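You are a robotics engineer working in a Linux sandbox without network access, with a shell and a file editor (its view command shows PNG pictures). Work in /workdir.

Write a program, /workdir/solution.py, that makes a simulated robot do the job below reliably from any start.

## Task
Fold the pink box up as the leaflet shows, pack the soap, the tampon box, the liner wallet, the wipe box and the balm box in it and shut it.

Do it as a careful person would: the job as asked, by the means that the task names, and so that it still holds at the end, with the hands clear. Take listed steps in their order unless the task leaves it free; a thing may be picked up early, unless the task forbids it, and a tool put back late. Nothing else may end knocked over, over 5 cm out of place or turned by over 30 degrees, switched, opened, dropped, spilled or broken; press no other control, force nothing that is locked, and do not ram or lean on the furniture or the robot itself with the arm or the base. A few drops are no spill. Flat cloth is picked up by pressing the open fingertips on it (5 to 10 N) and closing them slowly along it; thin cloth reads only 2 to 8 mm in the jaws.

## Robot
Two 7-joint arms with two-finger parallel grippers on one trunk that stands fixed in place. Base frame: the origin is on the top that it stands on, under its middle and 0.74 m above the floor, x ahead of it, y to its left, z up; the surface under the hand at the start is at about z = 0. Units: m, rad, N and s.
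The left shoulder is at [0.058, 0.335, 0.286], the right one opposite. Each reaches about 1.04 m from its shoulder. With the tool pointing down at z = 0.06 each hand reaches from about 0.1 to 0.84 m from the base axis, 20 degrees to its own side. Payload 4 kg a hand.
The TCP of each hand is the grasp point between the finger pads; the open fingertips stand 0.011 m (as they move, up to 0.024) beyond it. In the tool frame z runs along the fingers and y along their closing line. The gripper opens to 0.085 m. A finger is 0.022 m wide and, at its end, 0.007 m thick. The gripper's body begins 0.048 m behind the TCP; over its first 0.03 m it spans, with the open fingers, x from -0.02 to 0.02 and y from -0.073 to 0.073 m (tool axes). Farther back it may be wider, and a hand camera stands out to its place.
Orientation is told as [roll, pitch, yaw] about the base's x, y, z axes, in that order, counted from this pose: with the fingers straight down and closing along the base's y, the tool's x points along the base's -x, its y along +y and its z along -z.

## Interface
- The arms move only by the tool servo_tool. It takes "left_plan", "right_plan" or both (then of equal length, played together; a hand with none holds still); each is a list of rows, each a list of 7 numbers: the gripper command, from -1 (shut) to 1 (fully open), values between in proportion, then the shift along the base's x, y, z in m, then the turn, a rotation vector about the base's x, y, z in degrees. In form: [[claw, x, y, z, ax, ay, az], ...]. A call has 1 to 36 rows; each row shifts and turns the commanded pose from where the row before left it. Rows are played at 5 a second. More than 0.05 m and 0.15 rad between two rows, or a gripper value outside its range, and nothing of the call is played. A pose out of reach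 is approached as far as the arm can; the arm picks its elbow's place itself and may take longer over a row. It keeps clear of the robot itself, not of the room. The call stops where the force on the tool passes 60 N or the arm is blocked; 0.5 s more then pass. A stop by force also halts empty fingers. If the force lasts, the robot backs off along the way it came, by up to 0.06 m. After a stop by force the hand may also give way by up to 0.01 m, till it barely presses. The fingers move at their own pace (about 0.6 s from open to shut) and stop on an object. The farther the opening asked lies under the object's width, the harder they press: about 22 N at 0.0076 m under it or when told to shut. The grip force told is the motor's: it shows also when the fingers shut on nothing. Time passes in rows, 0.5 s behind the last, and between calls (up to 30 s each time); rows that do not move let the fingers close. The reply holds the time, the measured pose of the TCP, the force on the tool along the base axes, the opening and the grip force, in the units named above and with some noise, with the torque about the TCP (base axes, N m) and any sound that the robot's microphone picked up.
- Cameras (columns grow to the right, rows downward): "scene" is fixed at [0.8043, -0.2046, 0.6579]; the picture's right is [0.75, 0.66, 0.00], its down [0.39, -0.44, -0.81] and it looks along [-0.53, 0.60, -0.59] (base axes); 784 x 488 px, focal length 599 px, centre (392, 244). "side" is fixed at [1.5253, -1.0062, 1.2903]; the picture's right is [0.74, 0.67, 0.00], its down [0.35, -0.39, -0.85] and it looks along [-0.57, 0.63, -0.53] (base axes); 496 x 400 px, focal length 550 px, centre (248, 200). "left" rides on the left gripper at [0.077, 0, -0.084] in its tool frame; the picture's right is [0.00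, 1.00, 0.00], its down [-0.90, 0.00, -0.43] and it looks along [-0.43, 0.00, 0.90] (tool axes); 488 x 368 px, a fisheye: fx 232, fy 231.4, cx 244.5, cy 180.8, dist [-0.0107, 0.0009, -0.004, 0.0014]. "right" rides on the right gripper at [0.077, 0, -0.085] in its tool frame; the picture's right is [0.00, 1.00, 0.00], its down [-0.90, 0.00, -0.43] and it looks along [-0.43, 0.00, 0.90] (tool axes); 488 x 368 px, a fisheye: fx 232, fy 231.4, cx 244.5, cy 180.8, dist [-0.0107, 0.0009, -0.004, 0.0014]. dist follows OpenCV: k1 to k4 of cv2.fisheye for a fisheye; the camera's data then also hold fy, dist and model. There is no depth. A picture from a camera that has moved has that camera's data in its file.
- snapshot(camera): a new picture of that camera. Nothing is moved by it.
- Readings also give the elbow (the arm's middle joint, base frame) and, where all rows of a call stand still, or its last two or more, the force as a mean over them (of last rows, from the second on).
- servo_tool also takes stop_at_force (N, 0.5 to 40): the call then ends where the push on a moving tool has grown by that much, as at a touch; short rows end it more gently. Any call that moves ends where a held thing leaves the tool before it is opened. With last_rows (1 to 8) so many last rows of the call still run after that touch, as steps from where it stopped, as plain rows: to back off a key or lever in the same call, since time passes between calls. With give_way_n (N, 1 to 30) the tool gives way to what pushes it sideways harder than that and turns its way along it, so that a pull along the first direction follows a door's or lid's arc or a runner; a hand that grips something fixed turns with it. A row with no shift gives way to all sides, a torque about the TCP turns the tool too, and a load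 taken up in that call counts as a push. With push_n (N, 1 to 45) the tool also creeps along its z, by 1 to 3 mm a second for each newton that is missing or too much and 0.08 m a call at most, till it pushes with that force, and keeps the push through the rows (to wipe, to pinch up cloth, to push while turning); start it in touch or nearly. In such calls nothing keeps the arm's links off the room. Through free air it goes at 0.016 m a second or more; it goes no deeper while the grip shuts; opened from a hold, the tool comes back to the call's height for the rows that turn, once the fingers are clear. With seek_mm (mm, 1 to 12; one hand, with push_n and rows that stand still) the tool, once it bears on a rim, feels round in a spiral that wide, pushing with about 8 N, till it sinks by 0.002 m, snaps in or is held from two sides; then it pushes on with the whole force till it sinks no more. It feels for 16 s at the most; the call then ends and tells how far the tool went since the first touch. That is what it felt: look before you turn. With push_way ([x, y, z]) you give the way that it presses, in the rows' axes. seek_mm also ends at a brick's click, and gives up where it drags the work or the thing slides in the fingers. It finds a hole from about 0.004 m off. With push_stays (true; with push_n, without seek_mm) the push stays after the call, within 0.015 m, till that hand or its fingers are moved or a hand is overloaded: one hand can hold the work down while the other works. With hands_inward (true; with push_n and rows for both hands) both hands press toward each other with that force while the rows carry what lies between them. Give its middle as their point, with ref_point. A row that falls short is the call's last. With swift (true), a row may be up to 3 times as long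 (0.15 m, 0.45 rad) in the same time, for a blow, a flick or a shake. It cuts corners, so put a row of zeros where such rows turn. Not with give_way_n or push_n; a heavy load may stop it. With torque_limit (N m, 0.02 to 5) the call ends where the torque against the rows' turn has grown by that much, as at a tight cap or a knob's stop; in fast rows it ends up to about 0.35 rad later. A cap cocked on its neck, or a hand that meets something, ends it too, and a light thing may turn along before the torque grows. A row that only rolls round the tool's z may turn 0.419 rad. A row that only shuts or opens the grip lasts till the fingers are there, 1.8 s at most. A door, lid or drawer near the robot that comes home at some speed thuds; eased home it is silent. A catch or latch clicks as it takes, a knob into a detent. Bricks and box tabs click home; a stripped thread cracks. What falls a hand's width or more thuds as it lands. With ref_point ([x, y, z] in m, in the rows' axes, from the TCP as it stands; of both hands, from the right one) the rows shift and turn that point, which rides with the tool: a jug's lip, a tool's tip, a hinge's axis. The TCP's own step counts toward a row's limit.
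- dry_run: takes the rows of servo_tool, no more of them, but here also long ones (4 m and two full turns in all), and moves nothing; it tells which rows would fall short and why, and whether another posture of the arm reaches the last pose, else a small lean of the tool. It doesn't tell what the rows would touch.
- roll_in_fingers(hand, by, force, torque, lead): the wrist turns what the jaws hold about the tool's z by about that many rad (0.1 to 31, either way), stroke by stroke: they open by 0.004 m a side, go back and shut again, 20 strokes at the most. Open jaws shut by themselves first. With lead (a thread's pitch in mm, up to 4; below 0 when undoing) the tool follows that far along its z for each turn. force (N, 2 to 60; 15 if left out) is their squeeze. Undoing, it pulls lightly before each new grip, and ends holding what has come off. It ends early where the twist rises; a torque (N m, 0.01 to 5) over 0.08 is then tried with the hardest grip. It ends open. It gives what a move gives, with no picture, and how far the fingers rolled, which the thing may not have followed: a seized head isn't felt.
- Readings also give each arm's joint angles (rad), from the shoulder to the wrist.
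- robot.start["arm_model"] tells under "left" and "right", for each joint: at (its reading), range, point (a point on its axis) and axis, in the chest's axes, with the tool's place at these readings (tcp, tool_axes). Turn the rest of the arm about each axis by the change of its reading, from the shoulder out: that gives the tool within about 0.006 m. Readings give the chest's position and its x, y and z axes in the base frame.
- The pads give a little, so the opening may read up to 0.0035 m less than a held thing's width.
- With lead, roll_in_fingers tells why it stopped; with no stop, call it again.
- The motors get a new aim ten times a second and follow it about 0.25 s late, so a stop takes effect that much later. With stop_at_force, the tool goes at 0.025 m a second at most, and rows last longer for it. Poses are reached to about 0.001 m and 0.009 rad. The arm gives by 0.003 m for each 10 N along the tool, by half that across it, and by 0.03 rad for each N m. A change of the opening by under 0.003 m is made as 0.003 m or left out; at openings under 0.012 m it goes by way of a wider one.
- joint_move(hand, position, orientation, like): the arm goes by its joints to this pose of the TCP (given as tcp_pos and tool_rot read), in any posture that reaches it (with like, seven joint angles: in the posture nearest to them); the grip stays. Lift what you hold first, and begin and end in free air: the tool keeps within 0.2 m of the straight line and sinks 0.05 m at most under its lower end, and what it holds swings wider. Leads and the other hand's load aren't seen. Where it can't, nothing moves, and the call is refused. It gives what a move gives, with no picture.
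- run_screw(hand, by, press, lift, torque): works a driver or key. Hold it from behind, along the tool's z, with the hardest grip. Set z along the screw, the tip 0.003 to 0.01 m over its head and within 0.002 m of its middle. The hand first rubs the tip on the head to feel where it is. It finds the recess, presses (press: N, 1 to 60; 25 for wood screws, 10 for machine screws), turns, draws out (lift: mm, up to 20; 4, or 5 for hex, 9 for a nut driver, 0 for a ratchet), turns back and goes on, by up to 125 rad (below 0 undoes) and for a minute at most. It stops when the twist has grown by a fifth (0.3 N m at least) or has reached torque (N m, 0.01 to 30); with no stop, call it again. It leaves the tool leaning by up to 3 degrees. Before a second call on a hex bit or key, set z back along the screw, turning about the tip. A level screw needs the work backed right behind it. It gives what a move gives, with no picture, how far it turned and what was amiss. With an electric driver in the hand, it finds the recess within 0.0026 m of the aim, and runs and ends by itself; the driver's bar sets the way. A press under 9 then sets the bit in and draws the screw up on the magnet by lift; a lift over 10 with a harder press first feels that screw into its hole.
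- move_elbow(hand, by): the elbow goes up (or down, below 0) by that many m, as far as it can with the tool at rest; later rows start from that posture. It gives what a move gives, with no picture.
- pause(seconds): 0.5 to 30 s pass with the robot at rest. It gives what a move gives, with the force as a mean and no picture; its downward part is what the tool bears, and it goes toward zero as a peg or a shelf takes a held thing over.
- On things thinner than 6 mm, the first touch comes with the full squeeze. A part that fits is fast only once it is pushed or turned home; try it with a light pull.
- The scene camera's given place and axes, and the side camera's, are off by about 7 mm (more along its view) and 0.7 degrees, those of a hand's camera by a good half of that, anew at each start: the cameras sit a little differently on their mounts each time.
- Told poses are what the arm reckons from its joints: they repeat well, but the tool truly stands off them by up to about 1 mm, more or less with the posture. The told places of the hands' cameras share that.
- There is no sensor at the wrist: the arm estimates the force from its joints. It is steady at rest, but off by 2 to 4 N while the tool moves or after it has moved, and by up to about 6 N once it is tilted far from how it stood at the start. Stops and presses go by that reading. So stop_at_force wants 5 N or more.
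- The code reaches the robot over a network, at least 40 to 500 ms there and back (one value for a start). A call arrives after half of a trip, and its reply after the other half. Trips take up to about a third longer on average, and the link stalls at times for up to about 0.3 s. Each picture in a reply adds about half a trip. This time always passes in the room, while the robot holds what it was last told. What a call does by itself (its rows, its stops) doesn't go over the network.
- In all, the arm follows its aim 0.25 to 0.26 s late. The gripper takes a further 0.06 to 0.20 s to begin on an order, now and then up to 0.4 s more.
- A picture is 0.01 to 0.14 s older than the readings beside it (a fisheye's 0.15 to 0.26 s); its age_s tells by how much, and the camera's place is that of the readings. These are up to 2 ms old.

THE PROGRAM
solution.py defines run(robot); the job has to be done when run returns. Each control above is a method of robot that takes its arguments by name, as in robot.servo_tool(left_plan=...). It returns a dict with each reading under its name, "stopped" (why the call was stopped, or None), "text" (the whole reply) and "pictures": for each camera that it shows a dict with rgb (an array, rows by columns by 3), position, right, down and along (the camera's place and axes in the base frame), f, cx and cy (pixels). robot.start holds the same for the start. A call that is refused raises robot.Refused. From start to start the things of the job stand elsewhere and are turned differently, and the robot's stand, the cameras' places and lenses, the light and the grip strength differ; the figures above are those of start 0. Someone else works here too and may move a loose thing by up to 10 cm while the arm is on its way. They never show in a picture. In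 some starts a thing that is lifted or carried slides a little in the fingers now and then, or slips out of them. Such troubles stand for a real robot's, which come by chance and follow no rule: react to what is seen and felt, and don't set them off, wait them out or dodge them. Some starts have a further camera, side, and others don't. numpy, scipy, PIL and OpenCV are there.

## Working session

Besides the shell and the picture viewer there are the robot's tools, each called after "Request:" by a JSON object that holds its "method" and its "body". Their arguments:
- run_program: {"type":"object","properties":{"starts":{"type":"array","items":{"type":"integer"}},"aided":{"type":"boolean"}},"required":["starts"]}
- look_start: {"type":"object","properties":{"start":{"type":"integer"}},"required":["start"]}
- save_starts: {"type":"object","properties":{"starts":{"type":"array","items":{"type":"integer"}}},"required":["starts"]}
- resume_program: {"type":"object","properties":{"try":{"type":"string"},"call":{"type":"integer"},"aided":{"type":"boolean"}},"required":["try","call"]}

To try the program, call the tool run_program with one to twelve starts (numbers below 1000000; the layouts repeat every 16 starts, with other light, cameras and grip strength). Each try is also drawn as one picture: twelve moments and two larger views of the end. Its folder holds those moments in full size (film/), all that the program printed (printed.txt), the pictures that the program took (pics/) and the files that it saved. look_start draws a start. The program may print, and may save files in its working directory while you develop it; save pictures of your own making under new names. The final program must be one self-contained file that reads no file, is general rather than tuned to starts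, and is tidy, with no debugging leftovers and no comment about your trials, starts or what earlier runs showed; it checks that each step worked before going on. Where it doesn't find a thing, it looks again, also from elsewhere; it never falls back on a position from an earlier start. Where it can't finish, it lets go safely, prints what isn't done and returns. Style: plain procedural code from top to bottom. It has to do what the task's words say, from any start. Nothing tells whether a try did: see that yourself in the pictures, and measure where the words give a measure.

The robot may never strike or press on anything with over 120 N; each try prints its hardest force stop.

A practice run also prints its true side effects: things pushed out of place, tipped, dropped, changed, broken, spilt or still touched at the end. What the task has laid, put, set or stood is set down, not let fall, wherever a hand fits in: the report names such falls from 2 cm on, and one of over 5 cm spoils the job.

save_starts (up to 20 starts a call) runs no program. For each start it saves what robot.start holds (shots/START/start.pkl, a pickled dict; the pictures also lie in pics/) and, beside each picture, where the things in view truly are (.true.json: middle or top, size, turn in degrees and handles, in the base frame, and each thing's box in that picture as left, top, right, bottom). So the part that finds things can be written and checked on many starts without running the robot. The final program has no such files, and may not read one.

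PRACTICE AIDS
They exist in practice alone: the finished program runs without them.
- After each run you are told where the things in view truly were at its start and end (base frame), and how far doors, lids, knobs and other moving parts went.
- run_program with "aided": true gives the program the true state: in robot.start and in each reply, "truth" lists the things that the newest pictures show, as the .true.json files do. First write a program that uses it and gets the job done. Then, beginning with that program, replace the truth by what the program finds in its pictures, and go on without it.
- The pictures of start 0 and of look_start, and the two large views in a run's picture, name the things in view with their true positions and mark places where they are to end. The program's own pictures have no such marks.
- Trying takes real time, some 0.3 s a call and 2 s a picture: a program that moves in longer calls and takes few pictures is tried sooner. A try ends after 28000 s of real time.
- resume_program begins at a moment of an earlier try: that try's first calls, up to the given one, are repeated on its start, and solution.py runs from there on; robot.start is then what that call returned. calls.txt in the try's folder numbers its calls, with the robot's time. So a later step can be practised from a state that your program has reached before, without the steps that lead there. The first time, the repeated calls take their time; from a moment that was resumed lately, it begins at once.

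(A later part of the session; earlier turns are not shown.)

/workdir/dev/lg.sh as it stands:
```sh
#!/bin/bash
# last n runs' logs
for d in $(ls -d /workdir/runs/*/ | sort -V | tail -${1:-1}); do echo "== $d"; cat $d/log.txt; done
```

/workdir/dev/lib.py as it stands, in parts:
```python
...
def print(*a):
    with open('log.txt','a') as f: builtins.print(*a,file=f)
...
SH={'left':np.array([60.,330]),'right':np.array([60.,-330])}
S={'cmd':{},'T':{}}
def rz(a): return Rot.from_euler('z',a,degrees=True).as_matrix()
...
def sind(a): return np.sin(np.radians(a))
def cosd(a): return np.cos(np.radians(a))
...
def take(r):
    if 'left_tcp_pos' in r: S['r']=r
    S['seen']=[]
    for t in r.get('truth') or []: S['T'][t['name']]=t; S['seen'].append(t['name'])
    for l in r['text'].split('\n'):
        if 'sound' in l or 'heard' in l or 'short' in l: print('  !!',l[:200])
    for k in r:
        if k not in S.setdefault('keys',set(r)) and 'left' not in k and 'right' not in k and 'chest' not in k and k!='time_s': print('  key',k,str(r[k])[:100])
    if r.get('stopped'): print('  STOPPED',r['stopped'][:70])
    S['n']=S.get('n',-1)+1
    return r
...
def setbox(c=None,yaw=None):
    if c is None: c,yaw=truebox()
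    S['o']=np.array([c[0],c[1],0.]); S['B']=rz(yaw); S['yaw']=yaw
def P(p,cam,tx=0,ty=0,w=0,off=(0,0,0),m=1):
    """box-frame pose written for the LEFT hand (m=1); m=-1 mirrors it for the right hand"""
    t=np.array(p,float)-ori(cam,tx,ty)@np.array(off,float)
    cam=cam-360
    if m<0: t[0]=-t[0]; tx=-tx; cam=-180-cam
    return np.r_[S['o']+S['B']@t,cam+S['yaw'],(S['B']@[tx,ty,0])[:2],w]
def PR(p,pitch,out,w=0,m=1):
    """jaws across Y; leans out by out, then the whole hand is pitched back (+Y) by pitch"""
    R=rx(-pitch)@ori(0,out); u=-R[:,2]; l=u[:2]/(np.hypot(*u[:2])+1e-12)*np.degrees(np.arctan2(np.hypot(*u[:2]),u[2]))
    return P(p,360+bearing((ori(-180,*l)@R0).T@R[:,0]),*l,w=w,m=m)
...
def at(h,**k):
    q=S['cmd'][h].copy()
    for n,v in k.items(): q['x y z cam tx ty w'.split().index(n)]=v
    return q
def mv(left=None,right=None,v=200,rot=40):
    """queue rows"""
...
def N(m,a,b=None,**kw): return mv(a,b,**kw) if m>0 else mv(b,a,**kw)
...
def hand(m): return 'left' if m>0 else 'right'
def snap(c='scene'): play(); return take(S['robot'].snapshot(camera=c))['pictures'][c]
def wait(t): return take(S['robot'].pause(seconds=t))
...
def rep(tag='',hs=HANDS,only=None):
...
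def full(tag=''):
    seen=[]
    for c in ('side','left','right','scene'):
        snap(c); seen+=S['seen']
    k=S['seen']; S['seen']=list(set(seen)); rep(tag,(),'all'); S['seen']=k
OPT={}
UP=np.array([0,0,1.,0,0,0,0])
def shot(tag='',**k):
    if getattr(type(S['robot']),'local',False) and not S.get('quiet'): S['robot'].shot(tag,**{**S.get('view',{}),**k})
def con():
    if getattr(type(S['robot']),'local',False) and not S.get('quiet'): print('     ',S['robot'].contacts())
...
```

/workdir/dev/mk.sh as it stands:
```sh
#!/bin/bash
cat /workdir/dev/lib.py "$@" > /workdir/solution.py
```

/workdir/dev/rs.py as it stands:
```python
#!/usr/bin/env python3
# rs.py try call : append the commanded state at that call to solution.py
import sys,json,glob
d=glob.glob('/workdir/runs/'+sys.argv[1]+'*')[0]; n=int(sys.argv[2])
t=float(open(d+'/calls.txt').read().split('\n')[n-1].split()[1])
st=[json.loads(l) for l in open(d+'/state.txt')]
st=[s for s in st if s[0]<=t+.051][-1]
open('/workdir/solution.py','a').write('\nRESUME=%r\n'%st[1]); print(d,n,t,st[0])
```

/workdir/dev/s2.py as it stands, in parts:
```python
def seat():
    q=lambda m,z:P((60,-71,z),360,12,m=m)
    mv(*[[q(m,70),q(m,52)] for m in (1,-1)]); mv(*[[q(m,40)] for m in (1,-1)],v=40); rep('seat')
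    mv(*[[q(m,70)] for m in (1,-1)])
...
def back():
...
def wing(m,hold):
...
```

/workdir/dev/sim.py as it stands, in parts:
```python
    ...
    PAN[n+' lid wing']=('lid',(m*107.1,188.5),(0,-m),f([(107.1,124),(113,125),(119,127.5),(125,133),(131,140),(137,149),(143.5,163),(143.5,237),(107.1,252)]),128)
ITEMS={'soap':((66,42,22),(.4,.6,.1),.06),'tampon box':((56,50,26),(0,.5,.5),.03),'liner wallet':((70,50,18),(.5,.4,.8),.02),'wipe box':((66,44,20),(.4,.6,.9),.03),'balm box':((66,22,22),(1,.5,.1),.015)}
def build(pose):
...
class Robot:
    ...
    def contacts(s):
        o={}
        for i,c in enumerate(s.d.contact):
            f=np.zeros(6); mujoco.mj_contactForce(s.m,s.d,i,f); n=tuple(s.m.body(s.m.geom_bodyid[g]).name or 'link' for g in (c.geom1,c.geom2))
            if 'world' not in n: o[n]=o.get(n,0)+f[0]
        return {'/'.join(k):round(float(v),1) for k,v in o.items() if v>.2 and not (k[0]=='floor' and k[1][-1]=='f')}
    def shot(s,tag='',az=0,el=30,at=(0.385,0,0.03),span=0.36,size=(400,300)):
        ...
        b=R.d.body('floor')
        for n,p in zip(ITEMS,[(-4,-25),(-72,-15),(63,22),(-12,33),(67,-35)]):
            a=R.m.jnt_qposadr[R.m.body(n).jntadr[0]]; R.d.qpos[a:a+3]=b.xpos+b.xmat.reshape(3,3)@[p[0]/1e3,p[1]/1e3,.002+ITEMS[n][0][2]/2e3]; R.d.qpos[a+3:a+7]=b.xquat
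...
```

```bash
cd /workdir
sed -i "s/and k!='time_s'/and k not in('time_s','taken','heard')/" dev/lib.py
cat > dev/s3.py <<'EOF'
def lidpt(e,u,d=1.5): return 74-u*cosd(e)+d*sind(e),46.5+u*sind(e)+d*cosd(e)
def shut():
    O=lambda k,v:float(OPT.get(k,v)); U=O('u',55); E=O('e',14)
    hq=P((111.5,-15,47),360,15)
    f=lambda a,w=0,dy=0,dz=0:P((35,74+184*cosd(a)+dy,7.5+184*sind(a)+dz),360,w=w,m=-1)
    mv([hq+40*UP,hq+8*UP],[f(25,70,10,45),f(20,70,10)],v=240); mv(hq-8*UP,f(12,70,10),v=60)
    mv(None,[f(0,70,10),f(0,0),f(0,0),f(0,0)]); rep('pinch'); shot('pinch')
    def c(b,l,p,w=0,r=8):
        return PR((35,74+45*cosd(b)+138*cosd(b+l)+r*sind(p),1.5+45*sind(b)+138*sind(b+l)+r*cosd(p)),p,0,w,-1)
    mv(None,[c(a,0,-a/3) for a in range(10,91,10)]+[c(91,l,-30-l*.6) for l in (10,20,30,40)]); rep('50'); shot('50'); con()
    b=lambda e,d=0,u=U:PR((15,*lidpt(e,u,3+d+7*sind(abs(e-20)))),20,10)
    mv([hq+40*UP,PR((150,110,100),20,10),b(50,30),b(50,0)]); rep('B'); shot('B')
    mv(None,[c(91,40,-54,60)]*2+[c(91,40,-54,60,55)]); rep('let go'); shot('let go')
    g=lambda y,z:P((15,y-11+O('dy',0),z),270,m=-1)
    mv([b(e,-2) for e in (50,40,28,E)],[P((15,-130,190),330,0,-35,m=-1),P((15,-135,150),300,0,-18,m=-1),g(-120,100),g(-108,46)]); rep('down'); shot('down'); con()
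    for e,y,z in ((E,-92,48),(E+2,-82,52),(E+4,-72,51),(E+5,-59,51)):
        mv(b(e,-2),g(y,z),v=50); rep('push'); shot('push')
    con()
    for e,d in ((14,-6),(8,-8),(0,-8)):
        mv(b(e,d),v=50); rep('in'); shot('in')
    con()
    mv(None,[g(-75,53),g(-75,75),g(-40,75)]); mv(None,g(-40,42),v=60); rep('home'); shot('home')
    mv(at('left',z=120),at('right',z=120)); rep('off'); wait(1); full('end'); shot('end'); con()
EOF
cat > /tmp/t4.py <<'EOF'
def main():
    snap(); setbox(); S['view']=dict(az=75,el=15,at=(.36,0,.11),span=.45)
    mv(at('left',x=400,y=110),at('right',x=150,y=-40)); shut()
EOF
sed -i "s/if v>.2 and not/if v>.2 and 'front ear' not in k[1] and k[1] not in ITEMS and not/" dev/sim.py
python3 dev/sim.py dev/s3.py /tmp/t4.py load=lid packed=1 rev=1
```

```text
[2|5s] pinch L(112 -15 46.2)e(0.4 0.2 7.2)f(1 0 17)w0 R(-35 257 9.6)e(-0.1 -0.5 2.2)f(0 -1 5)w3 LS=90 RS=91 LFE=90 RFE=90 LBE=89 RBE=89 FW=87 WT=79 IW=79 BW=3 LID=-4 LW=96 RW=94 FL=89
[3|8s] 50 L(113 -20 45.5)e(2.0 -7.1 6.4)f(4 -13 15)w0 R(-37 -10 165.2)e(-2.2 13.9 9.8)f(-4 25 23)w4 box(-1 -20 1 y8.8 t0) BW=64 LID=57 RW=89 FL=23
      {'leftb/lid flap': 28.2, 'rightaf/lid flap': 45.5, 'rightbf/lid flap': 8.9, 'left lid wing/left back ear': 3.6, 'right lid wing/right back ear': 2.0, 'right side/leftaf': 3.1, 'right side/leftbf': 26.1}
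   REACH left 0.243 [0.3   0.147 0.12 ]
   REACH left 0.204 [0.267 0.156 0.122]
   REACH left 0.233 [0.278 0.123 0.125]
[4|11s] B L(17 49 97.5)e(1.9 5.8 4.7)f(3 10 11)w0 R(-35 -26 160.1)e(0.3 -2.6 4.5)f(1 -5 11)w6 box(-3 -20 1 y18.2 t0) LBE=110 RBE=105 BW=69 LW=98 FL=20
   REACH right 0.726 [ 0.462 -0.033  0.194]
[5|12s] let go L(16 46 96.5)e(1.3 2.7 3.7)f(2 5 9)w0 R(-35 -61 182.5)e(0.3 0.8 -0.4)f(1 1 -1)w59 box(-3 -22 1 y17.9 t0) LS=91 BW=72 LID=54 FL=44
   REACH right 0.731 [ 0.473 -0.03   0.197]
   REACH right 0.735 [ 0.483 -0.028  0.2  ]
   REACH right 0.738 [ 0.493 -0.025  0.202]
   REACH right 0.741 [ 0.502 -0.022  0.204]
   REACH right 0.743 [ 0.511 -0.019  0.207]
   REACH right 0.744 [ 0.52  -0.016  0.208]
   REACH right 0.745 [ 0.529 -0.013  0.21 ]
   REACH right 0.735 [ 0.529 -0.013  0.204]
   REACH right 0.723 [ 0.528 -0.013  0.198]
[6|17s] down L(17 23 66.5)e(1.7 2.0 5.0)f(3 4 12)w0 R(-15 -123 46.2)e(-0.3 -3.8 0.2)f(-1 -7 1)w0 box(-4 -23 1 y17.9 t0) LBE=91 RBE=91 BW=87 LID=71 RW=90 FL=64
      {'lid/leftaf': 7.5, 'lid/leftbf': 3.7, 'rightaf/lid flap': 5.8, 'left lid wing/left back ear': 2.9, 'right lid wing/right back ear': 2.3}
[7|17s] push L(16 26 67.7)e(0.8 4.5 6.3)f(1 8 15)w0 R(-18 -113 46.6)e(-2.5 -9.6 -1.4)f(-4 -17 -3)w0 box(-5 -19 1 y16.5 t0) FW=89 LID=70 FL=75
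[8|18s] push L(16 28 69.1)e(0.7 6.9 6.1)f(1 12 15)w0 R(-19 -104 50.1)e(-3.5 -11.1 -1.9)f(-6 -20 -5)w0 box(-6 -14 3 y14.7 t1) FW=90 BW=88 LID=68 FL=78
[9|19s] push L(17 31 69.5)e(2.0 9.0 4.9)f(4 16 12)w0 R(-19 -95 49.3)e(-4.3 -11.8 -1.7)f(-8 -21 -4)w0 box(-6 -6 2 y12.0 t1) WT=80 BW=91 LID=66 LW=97 FL=81
[10|20s] push L(15 33 70.9)e(0.2 10.2 5.5)f(0 18 13)w0 R(-16 -80 50.4)e(-1.1 -10.5 -0.6)f(-2 -19 -1)w0 box(-9 -2 1 y9.1 t0) FW=87 BW=89 FL=94
      {'lid/leftaf': 2.2, 'lid/leftbf': 17.1, 'link/lid flap': 15.2, 'rightaf/lid flap': 0.8}
[11|20s] in L(15 32 69.4)e(0.1 11.4 11.8)f(0 21 28)w0 R(-16 -81 49.1)e(-1.1 -10.6 -1.9)f(-2 -19 -5)w0 box(-9 -1 1 y8.9 t0) LID=68 RW=91
[12|21s] in L(15 30 65.9)e(0.2 10.6 15.3)f(0 19 37)w0 R(-16 -80 49.0)e(-0.9 -10.4 -2.0)f(-2 -19 -5)w0 box(-9 -1 1 y8.8 t0) LID=71 FL=96
[13|22s] in L(16 29 62.8)e(0.3 10.0 19.0)f(1 18 46)w0 R(-16 -76 49.3)e(-0.5 -5.6 -1.7)f(-1 -10 -4)w0 box(-9 -1 1 y8.7 t0) BW=90 LID=74 FL=104
      {'back wall/left back ear': 0.7, 'back wall/right back ear': 0.7, 'lid/leftaf': 9.3, 'lid/leftbf': 38.6, 'rightaf/lid flap': 4.4, 'rightbf/lid flap': 4.1, 'tampon box/left lid wing': 28.1}
[14|23s] home L(15 30 62.7)e(-0.3 10.6 18.8)f(0 19 45)w0 R(-13 -71 50.0)e(1.6 -20.4 8.1)f(3 -37 19)w2 box(-10 -1 1 y8.3 t0) LBE=90 RBE=90 WT=79 BW=87 LID=78 FL=107
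[15|24s] off L(15 20 119.6)e(-0.1 0.9 -0.4)f(0 2 -1)w0 R(-15 -52 119.6)e(-0.3 -0.6 -0.4)f(-1 -1 -1)w0 box(-8 21 1 y3.5 t0) BW=83 LID=57 FL=65
[20|24s] end box(-8 21 1 y3.5 t0) LS=91 RS=91 LFE=90 RFE=90 LBE=90 RBE=90 FW=87 WT=79 IW=79 BW=83 LID=57 LW=97 RW=92 FL=65
      {'lid/leftaf': 0.9, 'rightaf/lid flap': 0.5, 'left lid wing/left back ear': 1.2, 'right lid wing/right back ear': 1.0}
real 14s
```

View /tmp/film.png

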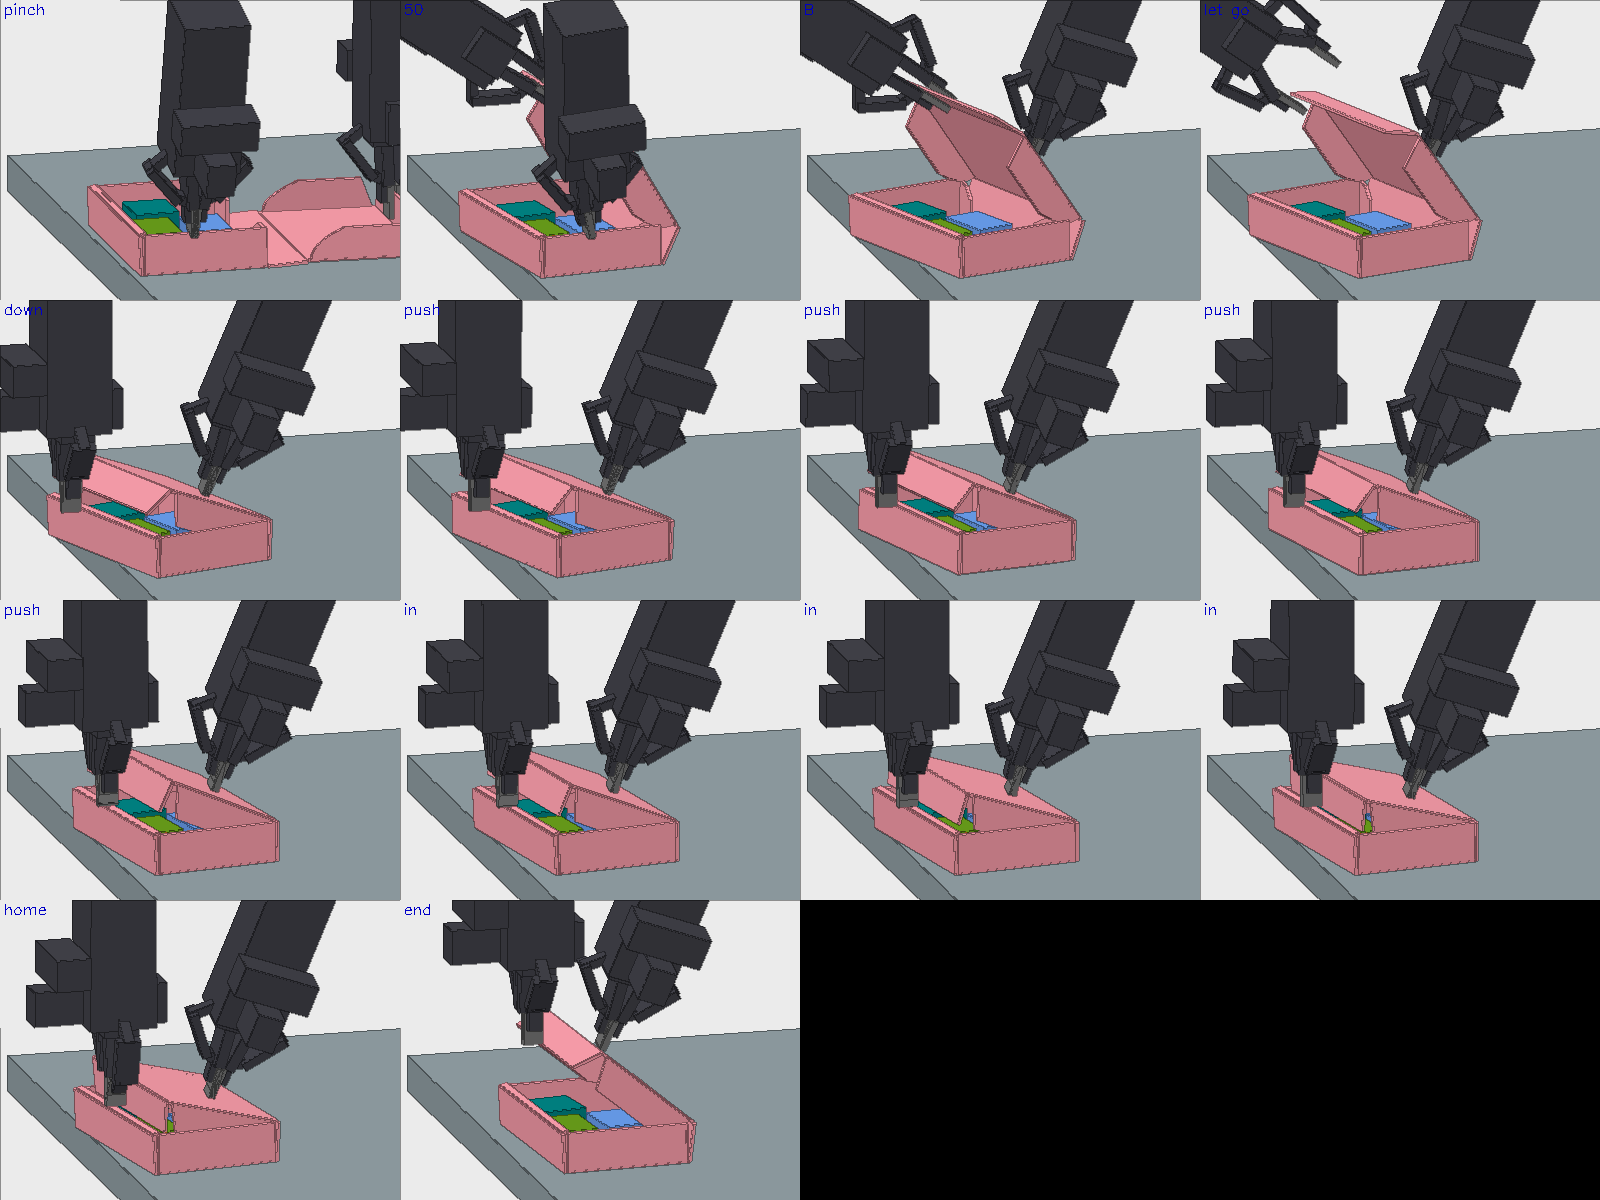

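```bash
cd /workdir && sed -i 's/\[(-4,-25),(-72,-15),(63,22),(-12,33),(67,-35)\]/[(-8,-23),(-71,-16),(45,31),(-30,35),(63,-21)]/; s/((56,50,26)/((50,56,26)/' dev/sim.py
cat > dev/s3.py <<'EOF'
def lidpt(e,u,d=1.5): return 74-u*cosd(e)+d*sind(e),46.5+u*sind(e)+d*cosd(e)
def shut():
    O=lambda k,v:float(OPT.get(k,v)); U=O('u',55); E=O('e',14)
    k=lambda z,w:PR((62,-70.5,z),0,20,w)
    f=lambda a,w=0,dy=0,dz=0:P((35,74+184*cosd(a)+dy,7.5+184*sind(a)+dz),360,w=w,m=-1)
    mv([k(75,28),k(40,28)],[f(25,70,10,45),f(20,70,10)],v=240); mv(k(14,28),f(12,70,10),v=100)
    mv([k(14,0)]*4,[f(0,70,10),f(0,0),f(0,0),f(0,0)]); rep('pinch'); shot('pinch')
    def c(b,l,p,w=0,r=8):
        return PR((35,74+45*cosd(b)+138*cosd(b+l)+r*sind(p),1.5+45*sind(b)+138*sind(b+l)+r*cosd(p)),p,0,w,-1)
    mv(None,[c(a,0,-a/2.5) for a in range(10,91,10)]+[c(91,l,-36-l*.55) for l in (10,20)]); rep('70'); shot('70'); con()
    b=lambda e,d=0,u=U:PR((15,*lidpt(e,u,1.5+d+7*sind(abs(e-20)))),20,10)
    mv([k(14,28),k(14,28),k(70,28),PR((165,-65,75),0,8)]); rep('alone',['right'])
    mv([PR((165,20,75),0,4),PR((160,115,80),0,0),PR((70,115,90),10,0),b(50,30),b(50,0)],[c(91,30,-52),c(91,40,-58)]); rep('B'); shot('B')
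    mv(None,[c(91,40,-58,60)]*2+[c(91,40,-58,60,44)]); rep('let go'); shot('let go')
    g=lambda y,z:P((15,y-11+O('dy',0),z),270,m=-1)
    mv([b(e,-2) for e in (50,42,28,E)],[P((35,-100,170),335,0,-35,m=-1),P((25,-130,140),305,0,-15,m=-1),g(-122,90),g(-110,46)]); rep('down'); shot('down'); con()
    for e,y,z in ((E,-92,48),(E+2,-82,52),(E+4,-72,52),(E+5,-59,52)):
        mv(b(e,-2),g(y,z),v=50); rep('push'); shot('push')
    con()
    for e,d in ((14,-6),(8,-8),(0,-8)):
        mv(b(e,d),v=50); rep('in'); shot('in')
    con()
    mv(None,[g(-75,53),g(-75,85),g(-40,85)]); mv(None,g(-40,42),v=60); rep('home'); shot('home')
    mv(at('left',z=120),at('right',z=120)); rep('off'); wait(1); full('end'); shot('end'); con()
EOF
python3 dev/sim.py dev/s3.py /tmp/t4.py load=lid packed=1 rev=1
```

```text
[2|5s] pinch L(62 -71 15.8)e(0.3 -0.2 2.0)f(0 0 5)w9 R(-35 258 9.3)e(-0.3 0.3 1.9)f(-1 1 4)w3 LS=90 RS=90 LFE=90 RFE=90 LBE=89 RBE=89 FW=89 WT=91 IW=91 BW=3 LID=-4 LW=96 RW=94 FL=90
[3|8s] 70 L(62 -71 14.9)e(0.3 -0.8 1.2)f(1 -1 3)w9 R(-36 20 181.5)e(-0.5 2.3 0.7)f(-1 4 2)w3 BW=89 LID=21 FL=28
      {'front wall/leftaf': 25.3, 'leftbf/inner wall': 24.6, 'rightaf/lid flap': 27.7, 'rightbf/lid flap': 25.7}
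[4|9s] alone R(-35 19 182.1)e(-0.3 1.2 1.2)f(-1 2 3)w3 box(0 -2 1 y0.1 t0) FW=87 WT=80 IW=80 LW=95
[5|12s] B L(16 43 92.2)e(0.5 0.9 0.4)f(1 2 1)w0 R(-35 -24 156.7)e(-0.1 0.4 1.7)f(0 1 4)w3 box(0 -2 1 y0.1 t0) LID=41 FL=20
   REACH right 0.729 [ 0.456 -0.033  0.184]
[6|13s] let go L(15 43 92.7)e(0.3 0.9 0.9)f(1 2 2)w0 R(-35 -53 173.5)e(-0.0 1.0 -0.4)f(0 2 -1)w59 box(0 -3 1 y0.3 t0) LID=36 FL=44
   REACH right 0.728 [ 0.464 -0.033  0.186]
   REACH right 0.725 [ 0.472 -0.033  0.187]
   REACH right 0.722 [ 0.479 -0.033  0.188]
[7|18s] down L(15 22 62.7)e(0.1 1.6 2.7)f(0 3 7)w0 R(-15 -122 46.4)e(-0.3 -0.5 0.4)f(-1 -1 1)w0 box(0 -4 1 y0.3 t0) BW=90 LID=74 LW=94 FL=47
      {'back wall/left back ear': 1.5, 'back wall/right back ear': 1.5, 'lid/leftbf': 6.1}
[8|19s] push L(15 22 63.0)e(0.1 1.6 3.0)f(0 3 7)w0 R(-15 -105 47.6)e(-0.3 -2.2 -0.4)f(-1 -4 -1)w0 box(0 -4 1 y0.3 t0) FL=50
[9|20s] push L(15 24 65.9)e(0.1 3.2 4.3)f(0 6 10)w0 R(-15 -97 51.1)e(-0.3 -4.1 -0.9)f(0 -7 -2)w0 box(0 -4 1 y0.2 t0) BW=88 LID=73 FL=63
[10|20s] push L(15 25 67.8)e(0.1 3.7 4.6)f(0 7 11)w0 R(-15 -88 51.1)e(-0.3 -5.3 -0.9)f(0 -10 -2)w0 box(0 -4 1 y0.2 t0) LID=71 FL=78
[11|21s] push L(15 26 69.6)e(0.1 4.0 5.6)f(0 7 13)w0 R(-15 -76 50.8)e(-0.3 -5.7 -1.2)f(-1 -10 -3)w0 box(0 -4 1 y0.1 t0) LID=70 FL=98
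      {'lid/leftaf': 13.0, 'lid/leftbf': 2.1, 'link/lid flap': 1.8, 'rightaf/lid flap': 3.6, 'rightbf/lid flap': 3.6, 'left lid wing/left back ear': 1.7, 'right lid wing/right back ear': 1.7}
[12|22s] in L(15 26 68.0)e(0.0 6.0 11.9)f(0 11 29)w0 R(-15 -76 49.2)e(-0.3 -6.3 -2.8)f(-1 -11 -7)w0 box(0 -3 1 y0.0 t0) LID=71
[13|22s] in L(15 25 64.9)e(0.0 6.3 15.8)f(0 11 38)w0 R(-15 -77 49.1)e(-0.3 -7.1 -2.9)f(0 -13 -7)w0 box(0 -3 1 y-0.1 t0) LID=74
[14|23s] in L(15 23 57.6)e(0.0 4.2 15.2)f(0 8 36)w0 R(-15 -76 49.3)e(-0.2 -5.9 -2.7)f(0 -11 -6)w0 box(0 -3 1 y-0.1 t0) WT=82 IW=81 LID=82
      {'inner wall/lid flap': 4.4, 'lid/leftaf': 23.4, 'lid/leftbf': 12.9, 'rightaf/lid flap': 4.9, 'rightbf/lid flap': 5.0, 'left lid wing/left back ear': 3.6, 'right lid wing/right back ear': 3.5}
[15|25s] home L(15 20 47.8)e(0.1 1.3 5.4)f(0 2 13)w0 R(-15 -51 42.3)e(-0.1 -0.3 0.3)f(0 -1 1)w0 box(0 -3 1 y-0.1 t0) FW=88 WT=88 IW=88 BW=89 LID=94 FL=90
[16|26s] off L(15 19 119.5)e(0.1 0.3 -0.5)f(0 1 -1)w0 R(-15 -51 119.5)e(-0.1 -0.2 -0.5)f(0 0 -1)w0 box(0 -3 1 y-0.1 t0)
[21|26s] end box(0 -3 1 y-0.1 t0) LS=90 RS=90 LFE=90 RFE=90 LBE=90 RBE=90 FW=88 WT=88 IW=88 BW=89 LID=93 LW=93 RW=93 FL=89
      {'inner wall/lid flap': 5.2, 'lid/left back ear': 0.5, 'lid/right back ear': 0.5, 'left lid wing/left back ear': 2.6, 'right lid wing/right back ear': 2.6}
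real 12s
```

View /tmp/film.png

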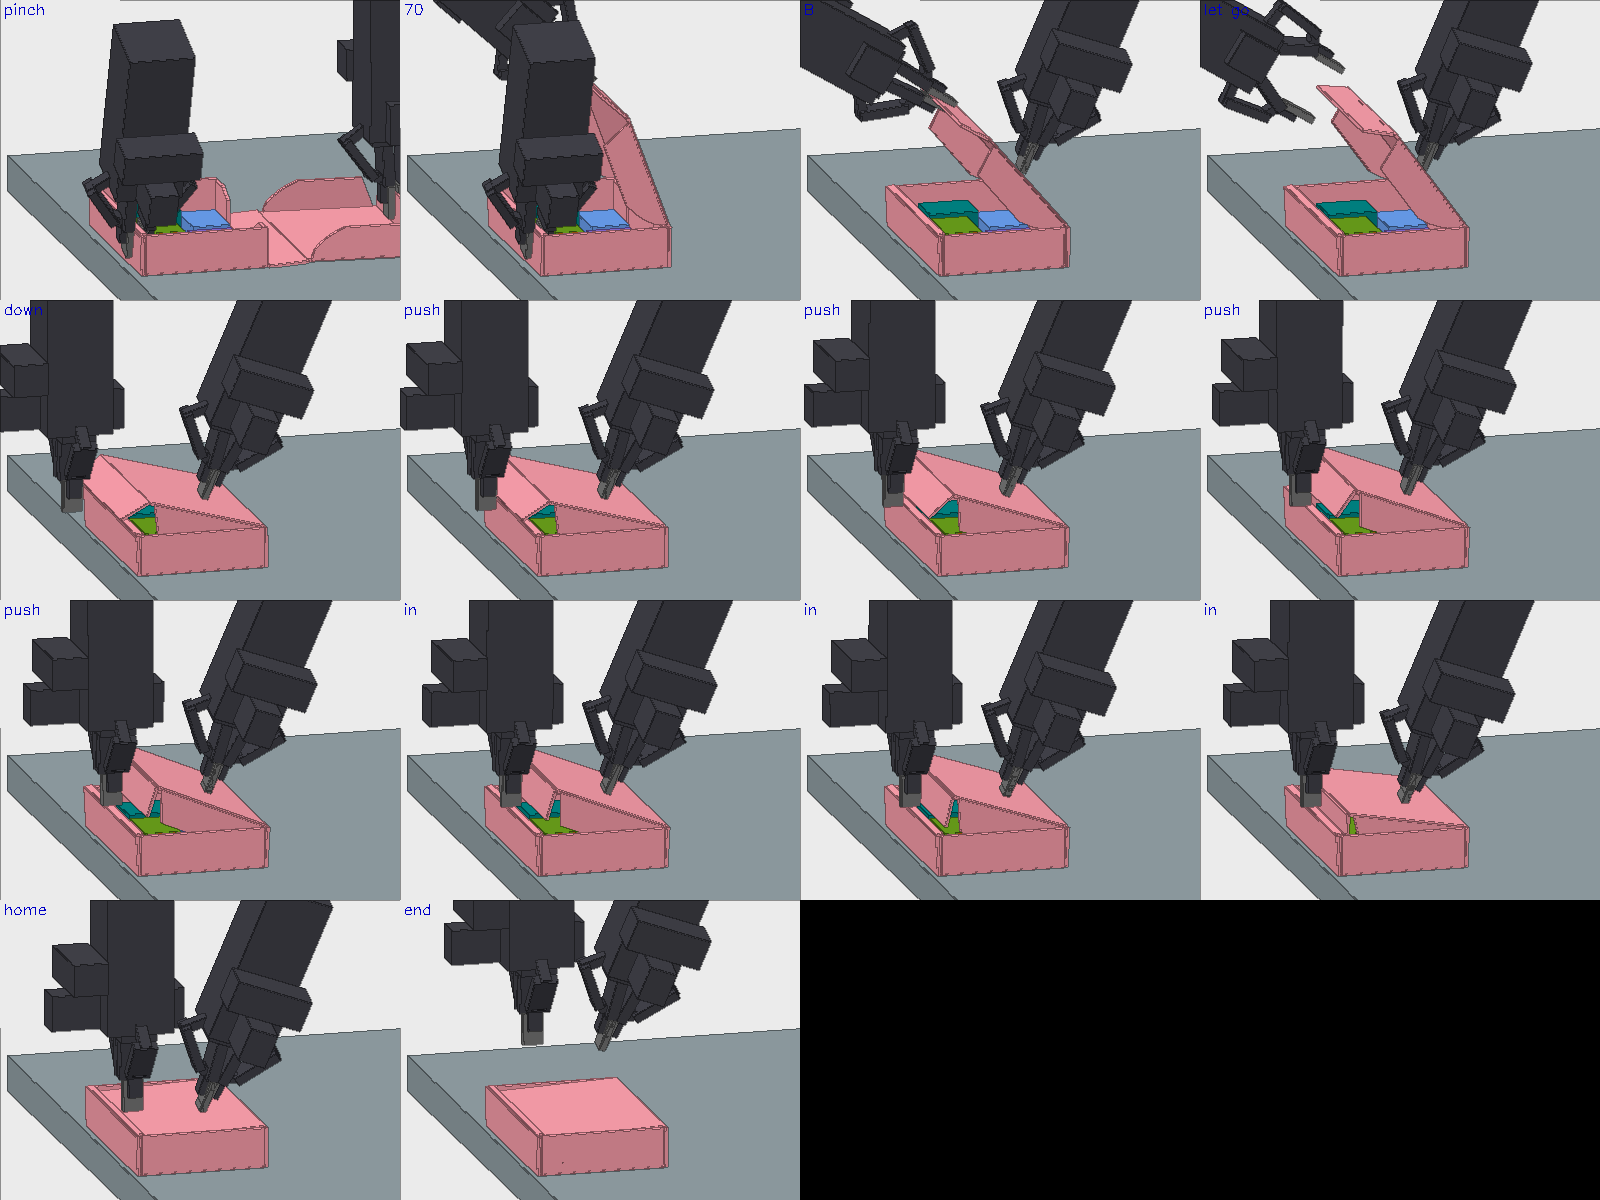

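```bash
cd /workdir && sed -i 's/mv(None,g(-40,42),v=60)/mv(b(0,0),g(-40,44),v=60)/' dev/s3.py && cat > dev/e3.py <<'EOF'
PL={'soap':(-8,-23,42,22,0),'tampon box':(-71,-16,56,26,90),'liner wallet':(45,31,50,18,0),'wipe box':(-30,35,44,20,0),'balm box':(63,-21,22,22,0)}
def main():
    full(); setbox()
    k=lambda z,w,y=0:P((30,-70.5+y,z),360,w=w)
    mv([k(130,30),k(75,30),k(14,30)]+[k(14,0)]*3,[[380,-280,150,-90,0,0,70]]); mv(k(14,0,26),v=60); mv([k(14,30,26)]*2+[k(80,30,26),P((250,0,120),360,w=70)]); full(); setbox()
    for n,(x,y,w,hh,dy) in PL.items():
        t=S['T'][n]; c=np.array(t['centre'])*1000; m=1 if c[1]>0 else -1; h=hand(m); cam=90*m+(t['yaw']+dy-90*m+90)%180-90
        l=15 if n[0]=='t' else 0; z=hh-14
        q=lambda z,w:[c[0],c[1],z,cam,l*abs(cosd(cam)),0,w]
        print(n,t['yaw'],t['size'],cam)
        N(m,[q(90,w+24),q(z,w+24)]+[q(z,w-9)]*3+[q(90,w-9)],v=240); rep('got',[h])
        p=lambda z,w:P((x,y,z),360,w=w,m=m)
        N(m,[p(90,w-9),p(45,w-9)],v=240); N(m,p(z+2.5,w-9),v=100); N(m,[p(z+3,w+5)]*3+[p(90,w+5)]); rep('put',[h])
        if n[0] in 'lb': N(m,P((250,0,120),360,w=70,m=m))
    full()
    for n in PL: t=S['T'][n]; print(n,np.round(S['B'].T@(np.array(t['centre'])*1000-S['o'])),t['yaw'])
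    setbox(); mv(None,P((35,240,150),360,w=70,m=-1)); shut()
EOF
dev/mk.sh dev/s3.py dev/e3.py; tail -6 runs/022*/calls.txt; dev/rs.py 022 91
```

```text
90 219.3 s servo_tool
91 221.1 s servo_tool
92 221.2 s snapshot
93 221.4 s snapshot
94 221.5 s snapshot
95 221.6 s snapshot
/workdir/runs/022_start4 91 221.1 221.1
```

Request:
{"method": "resume_program", "body": {"try": "022_start4", "call": 91, "aided": true}}

```text
start 4: the program crashed; ended at 222 s after 4 calls; force stops 0; side effects: none; picture: runs/023_start4/film.png
truly, at the start (base frame, m): pink box middle [0.314, 0.242, 0.002], turned 99.0 degrees; soap middle [0.338, -0.088, 0.011], turned 148.0 degrees; pink box inside top [0.312, 0.241, 0.003], turned 99.0 degrees; tampon box middle [0.165, -0.156, 0.013], turned 158.0 degrees; liner wallet middle [0.315, 0.014, 0.009], turned -71.0 degrees; wipe box middle [0.405, 0.599, 0.01], turned -3.0 degrees; balm box middle [0.336, 0.46, 0.011], turned 140.0 degrees; pink box left side middle [0.334, 0.109, 0.002], turned to 0.0 degrees (shut 90.0, open 0.0); pink box left front ear middle [0.432, 0.124, 0.002], turned to -0.0 degrees (shut 90.0, open 0.0); pink box right front ear middle [0.392, 0.389, 0.002], turned to -0.0 degrees (shut 90.0, open 0.0); pink box left back ear middle [0.239, 0.095, 0.002], turned to 0.0 degrees (shut 90.0, open 0.0); pink box right side middle [0.294, 0.374, 0.002], turned to 0.0 degrees (shut 90.0, open 0.0); pink box left lid wing middle [0.144, 0.091, 0.002], turned to 0.0 degrees (shut 90.0, open 0.0); pink box front wall middle [0.41, 0.256, 0.002], turned to -0.0 degrees (shut 90.0, open 0.0); pink box wall top middle [0.435, 0.26, 0.002], turned to -0.0 degrees (shut 90.0, open 0.0); pink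 box inner wall middle [0.46, 0.264, 0.002], turned to -0.0 degrees (shut 90.0, open 0.0)
truly, at the end (base frame, m): pink box middle [0.401, -0.006, 0.002], turned 90.0 degrees; soap middle [0.409, -0.301, 0.011], turned 180.0 degrees; pink box inside top [0.399, -0.006, 0.003], turned 90.0 degrees; tampon box middle [0.253, -0.3, 0.013], turned 90.0 degrees; liner wallet middle [0.332, -0.301, 0.009], turned 180.0 degrees; wipe box middle [0.405, 0.599, 0.01], turned -3.0 degrees; balm box middle [0.336, 0.46, 0.011], turned 140.0 degrees; pink box lid flap middle [0.145, -0.006, 0.071], turned to 52.2 degrees (shut 90.0, open 0.0); pink box left lid wing middle [0.22, -0.11, 0.05], turned to 100.1 degrees (shut 90.0, open 0.0); pink box right lid wing middle [0.219, 0.099, 0.05], turned to 96.8 degrees (shut 90.0, open 0.0); pink box lid middle [0.217, -0.006, 0.033], turned to 2.9 degrees (shut 90.0, open 0.0); pink box right back ear middle [0.329, 0.08, 0.024], turned to 88.6 degrees (shut 90.0, open 0.0); pink box left back ear middle [0.33, -0.092, 0.024], turned to 88.2 degrees (shut 90.0, open 0.0); pink box back wall middle [0.305, -0.006, 0.007], turned to 14.4 degrees (shut 90.0, open 0.0); pink box left side middle [0.401, -0.117, 0.024], turned to 89.5 degrees (shut 90.0, open 0.0); pink box right side middle [0.401, 0.106, 0.024], turned to 89.5 degrees (shut 90.0, open 0.0)
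truly, parts that move: pink box left side turns from 90 (shut) to 0 (open) degrees: 0 at the start, 0 to 89.6 on the way, 89.5 at the end; pink box left front ear turns from 90 (shut) to 0 (open) degrees: -0 at the start, -0 to -0 on the way, -0 at the end; pink box right front ear turns from 90 (shut) to 0 (open) degrees: -0 at the start, -0 to 90 on the way, 89.6 at the end; pink box left back ear turns from 90 (shut) to 0 (open) degrees: 0 at the start, 0 to 88.2 on the way, 88.2 at the end; pink box right side turns from 90 (shut) to 0 (open) degrees: 0 at the start, 0 to 89.6 on the way, 89.5 at the end; pink box left lid wing turns from 90 (shut) to 0 (open) degrees: 0 at the start, 0 to 172 on the way, 100.1 at the end; pink box front wall turns from 90 (shut) to 0 (open) degrees: -0 at the start, -0 to 90.5 on the way, 89.4 at the end; pink box wall top turns from 90 (shut) to 0 (open) degrees: -0 at the start, -0 to 93.4 on the way, 91.1 at the end
Traceback (most recent call last):
  File "solution.py", line 165, in run
    try: main(); play()
         ~~~~^^
  File "solution.py", line 193, in main
    full(); setbox()
    ~~~~^^
  File "solution.py", line 151, in full
    k=S['seen']; S['seen']=list(set(seen)); rep(tag,(),'all'); S['seen']=k
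                                            ~~~^^^^^^^^^^^^^^
  File "solution.py", line 139, in rep
    b=S['T']['pink box']; d=S['B'].T@(np.array(b['centre'])*1000-S['o']); dy=wrap(truebox()[1]-S['yaw'])
                            ~^^^^^
KeyError: 'B'
```

```bash
cd /workdir && dev/lg.sh
```

```text
== /workdir/runs/023_start4/
cat: /workdir/runs/023_start4//log.txt: No such file or directory
```

```bash
cd /workdir && sed -i "s/^S={'cmd':{},'T':{}}/S={'cmd':{},'T':{},'B':np.eye(3),'o':np.zeros(3),'yaw':0}/" dev/lib.py; dev/mk.sh dev/s3.py dev/e3.py; dev/rs.py 022 91
```

```text
/workdir/runs/022_start4 91 221.1 221.1
```

Request:
{"method": "resume_program", "body": {"try": "022_start4", "call": 91, "aided": true}}

```text
start 4: the program ran to its end; ended at 292 s after 28 calls; force stops 0; side effects: care box flap is still touched; picture: runs/024_start4/film.png
truly, at the start (base frame, m): pink box middle [0.314, 0.242, 0.002], turned 99.0 degrees; soap middle [0.338, -0.088, 0.011], turned 148.0 degrees; pink box inside top [0.312, 0.241, 0.003], turned 99.0 degrees; tampon box middle [0.165, -0.156, 0.013], turned 158.0 degrees; liner wallet middle [0.315, 0.014, 0.009], turned -71.0 degrees; wipe box middle [0.405, 0.599, 0.01], turned -3.0 degrees; balm box middle [0.336, 0.46, 0.011], turned 140.0 degrees; pink box left side middle [0.334, 0.109, 0.002], turned to 0.0 degrees (shut 90.0, open 0.0); pink box left front ear middle [0.432, 0.124, 0.002], turned to -0.0 degrees (shut 90.0, open 0.0); pink box right front ear middle [0.392, 0.389, 0.002], turned to -0.0 degrees (shut 90.0, open 0.0); pink box left back ear middle [0.239, 0.095, 0.002], turned to 0.0 degrees (shut 90.0, open 0.0); pink box right side middle [0.294,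 0.374, 0.002], turned to 0.0 degrees (shut 90.0, open 0.0); pink box left lid wing middle [0.144, 0.091, 0.002], turned to 0.0 degrees (shut 90.0, open 0.0); pink box front wall middle [0.41, 0.256, 0.002], turned to -0.0 degrees (shut 90.0, open 0.0); pink box wall top middle [0.435, 0.26, 0.002], turned to -0.0 degrees (shut 90.0, open 0.0); pink box inner wall middle [0.46, 0.264, 0.002], turned to -0.0 degrees (shut 90.0, open 0.0)
truly, at the end (base frame, m): pink box middle [0.385, -0.003, 0.002], turned 90.0 degrees; soap middle [0.409, 0.004, 0.014], turned -91.0 degrees; pink box inside top [0.384, -0.003, 0.003], turned 90.0 degrees; tampon box middle [0.395, 0.069, 0.016], turned 179.0 degrees; liner wallet middle [0.354, -0.049, 0.012], turned -91.0 degrees; wipe box middle [0.35, -0.031, 0.031], turned -90.0 degrees; balm box middle [0.403, 0.06, 0.04], turned 90.0 degrees; pink box lid flap middle [0.398, -0.003, 0.176], turned to 22.8 degrees (shut 90.0, open 0.0); pink box right lid wing middle [0.364, 0.102, 0.1], turned to 96.2 degrees (shut 90.0, open 0.0); pink box lid middle [0.347, -0.003, 0.106], turned to 30.5 degrees (shut 90.0, open 0.0); pink box right side middle [0.386, 0.108, 0.024], turned to 89.5 degrees (shut 90.0, open 0.0); pink box right back ear middle [0.315, 0.083, 0.024], turned to 90.0 degrees (shut 90.0, open 0.0); pink box left lid wing middle [0.363, -0.107, 0.1], turned to 100.1 degrees (shut 90.0, open 0.0); pink box wall top middle [0.456, -0.004, 0.047], turned to 89.5 degrees (shut 90.0, open 0.0); pink box inner wall middle [0.453, -0.004, 0.025], turned to 89.6 degrees (shut 90.0, open 0.0); pink box front wall middle [0.46, -0.004, 0.024], turned to 89.3 degrees (shut 90.0, open 0.0)
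truly, parts that move: pink box left side turns from 90 (shut) to 0 (open) degrees: 0 at the start, 0 to 89.5 on the way, 89.5 at the end; pink box left front ear turns from 90 (shut) to 0 (open) degrees: -0 at the start, -0 to -0 on the way, -0 at the end; pink box right front ear turns from 90 (shut) to 0 (open) degrees: -0 at the start, -0 to 89.6 on the way, 89.6 at the end; pink box left back ear turns from 90 (shut) to 0 (open) degrees: 0 at the start, 0 to 88.2 on the way, 88.2 at the end; pink box right side turns from 90 (shut) to 0 (open) degrees: 0 at the start, 0 to 89.5 on the way, 89.5 at the end; pink box left lid wing turns from 90 (shut) to 0 (open) degrees: 0 at the start, 0 to 100.1 on the way, 100.1 at the end; pink box front wall turns from 90 (shut) to 0 (open) degrees: -0 at the start, -0 to 89.7 on the way, 89.3 at the end; pink box wall top turns from 90 (shut) to 0 (open) degrees: -0 at the start, -0 to 90.9 on the way, 89.5 at the end
```

```bash
cd /workdir && dev/lg.sh
```

```text
== /workdir/runs/024_start4/
[4|221s]  box(401 -6 2 y90.0 t0) LS=90 RS=90 LBE=88 RBE=89 BW=14 LID=3 LW=100 RW=97 FL=52
[9|229s]  box(1 23 2 y0.1 t0) LS=90 RS=90 RFE=90 LBE=88 RBE=89 FW=89 WT=90 IW=89 LW=100 RW=97
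soap 180.0 [0.066, 0.042, 0.022] -180.0
[10|234s] got R(-297 -31 90.5)e(-0.8 -0.7 -0.6)f(0 -1 0)w42
[11|239s] put R(7 -23 90.0)e(-1.1 -0.2 0.1)f(0 -1 2)w47
tampon box 90.0 [0.056, 0.05, 0.026] -180.0
[12|244s] got R(-295 126 90.7)e(-0.7 0.3 -0.7)f(-3 1 0)w55
[13|249s] put R(70 -16 90.1)e(-1.3 -0.4 -0.0)f(-1 1 1)w62
liner wallet 180.0 [0.07, 0.05, 0.018] -180.0
[14|253s] got R(-298 47 90.4)e(-1.9 0.5 -0.6)f(-2 0 0)w48
[15|258s] put R(-47 31 89.7)e(-1.8 -0.5 -0.3)f(0 0 1)w55
wipe box -3.0 [0.066, 0.044, 0.02] 177.0
[16|264s] got L(605 -29 92.5)e(1.3 -0.4 1.4)f(1 -1 -1)w43
[17|269s] put L(-28 34 91.3)e(2.0 -0.7 1.4)f(-1 1 -1)w49
balm box 140.0 [0.066, 0.022, 0.022] 140.0
[18|274s] got L(467 40 90.0)e(1.6 -0.9 -0.2)f(1 0 -3)w22
[19|278s] put L(63 -23 90.1)e(0.3 -1.8 0.1)f(-1 0 -2)w26
[24|280s]  LS=90 RS=90 LBE=88 RBE=89 FW=89 WT=90 IW=89 LW=100 RW=97
soap [  7. -23.  14.] -90.0
tampon box [ 73. -17.  16.] 179.0
liner wallet [-47.  31.  12.] -90.0
wipe box [-28.  35.  31.] -90.0
balm box [ 63. -23.  40.] 90.0
[25|286s] pinch L(63 -71 13.7)e(1.2 -0.8 -0.1)f(0 2 0)w10 R(-37 258 7.8)e(-1.7 -0.3 0.4)f(-3 -1 4)w3 IW=90 LID=0 FL=90
[26|288s] 70 L(63 -72 13.8)e(1.4 -1.6 0.1)f(3 -1 -1)w10 R(-38 19 180.9)e(-3.0 0.7 0.2)f(-4 2 3)w3 RBE=90 LID=20 FL=26
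[27|291s] alone R(-37 18 181.1)e(-2.3 -0.4 0.4)f(0 3 4)w3 box(2 -6 2 y-1.0 t0) LID=19 FL=28
  !! right hand out of reach, approached as far as the arm can: row 4 (row 4: joint 3, 6 at its end (1 is at the shoulder); short by 0.004 m and 0.017 rad)
[28|292s] reach L(165 50 78.0)e(147.0 -0.3 -12.1)f(1 -1 0)w0 R(-37 -9 168.8)e(-2.2 16.1 15.5)f(-3 -1 6)w3 box(2 -6 2 y-0.7 t0) LID=30 FL=23
```

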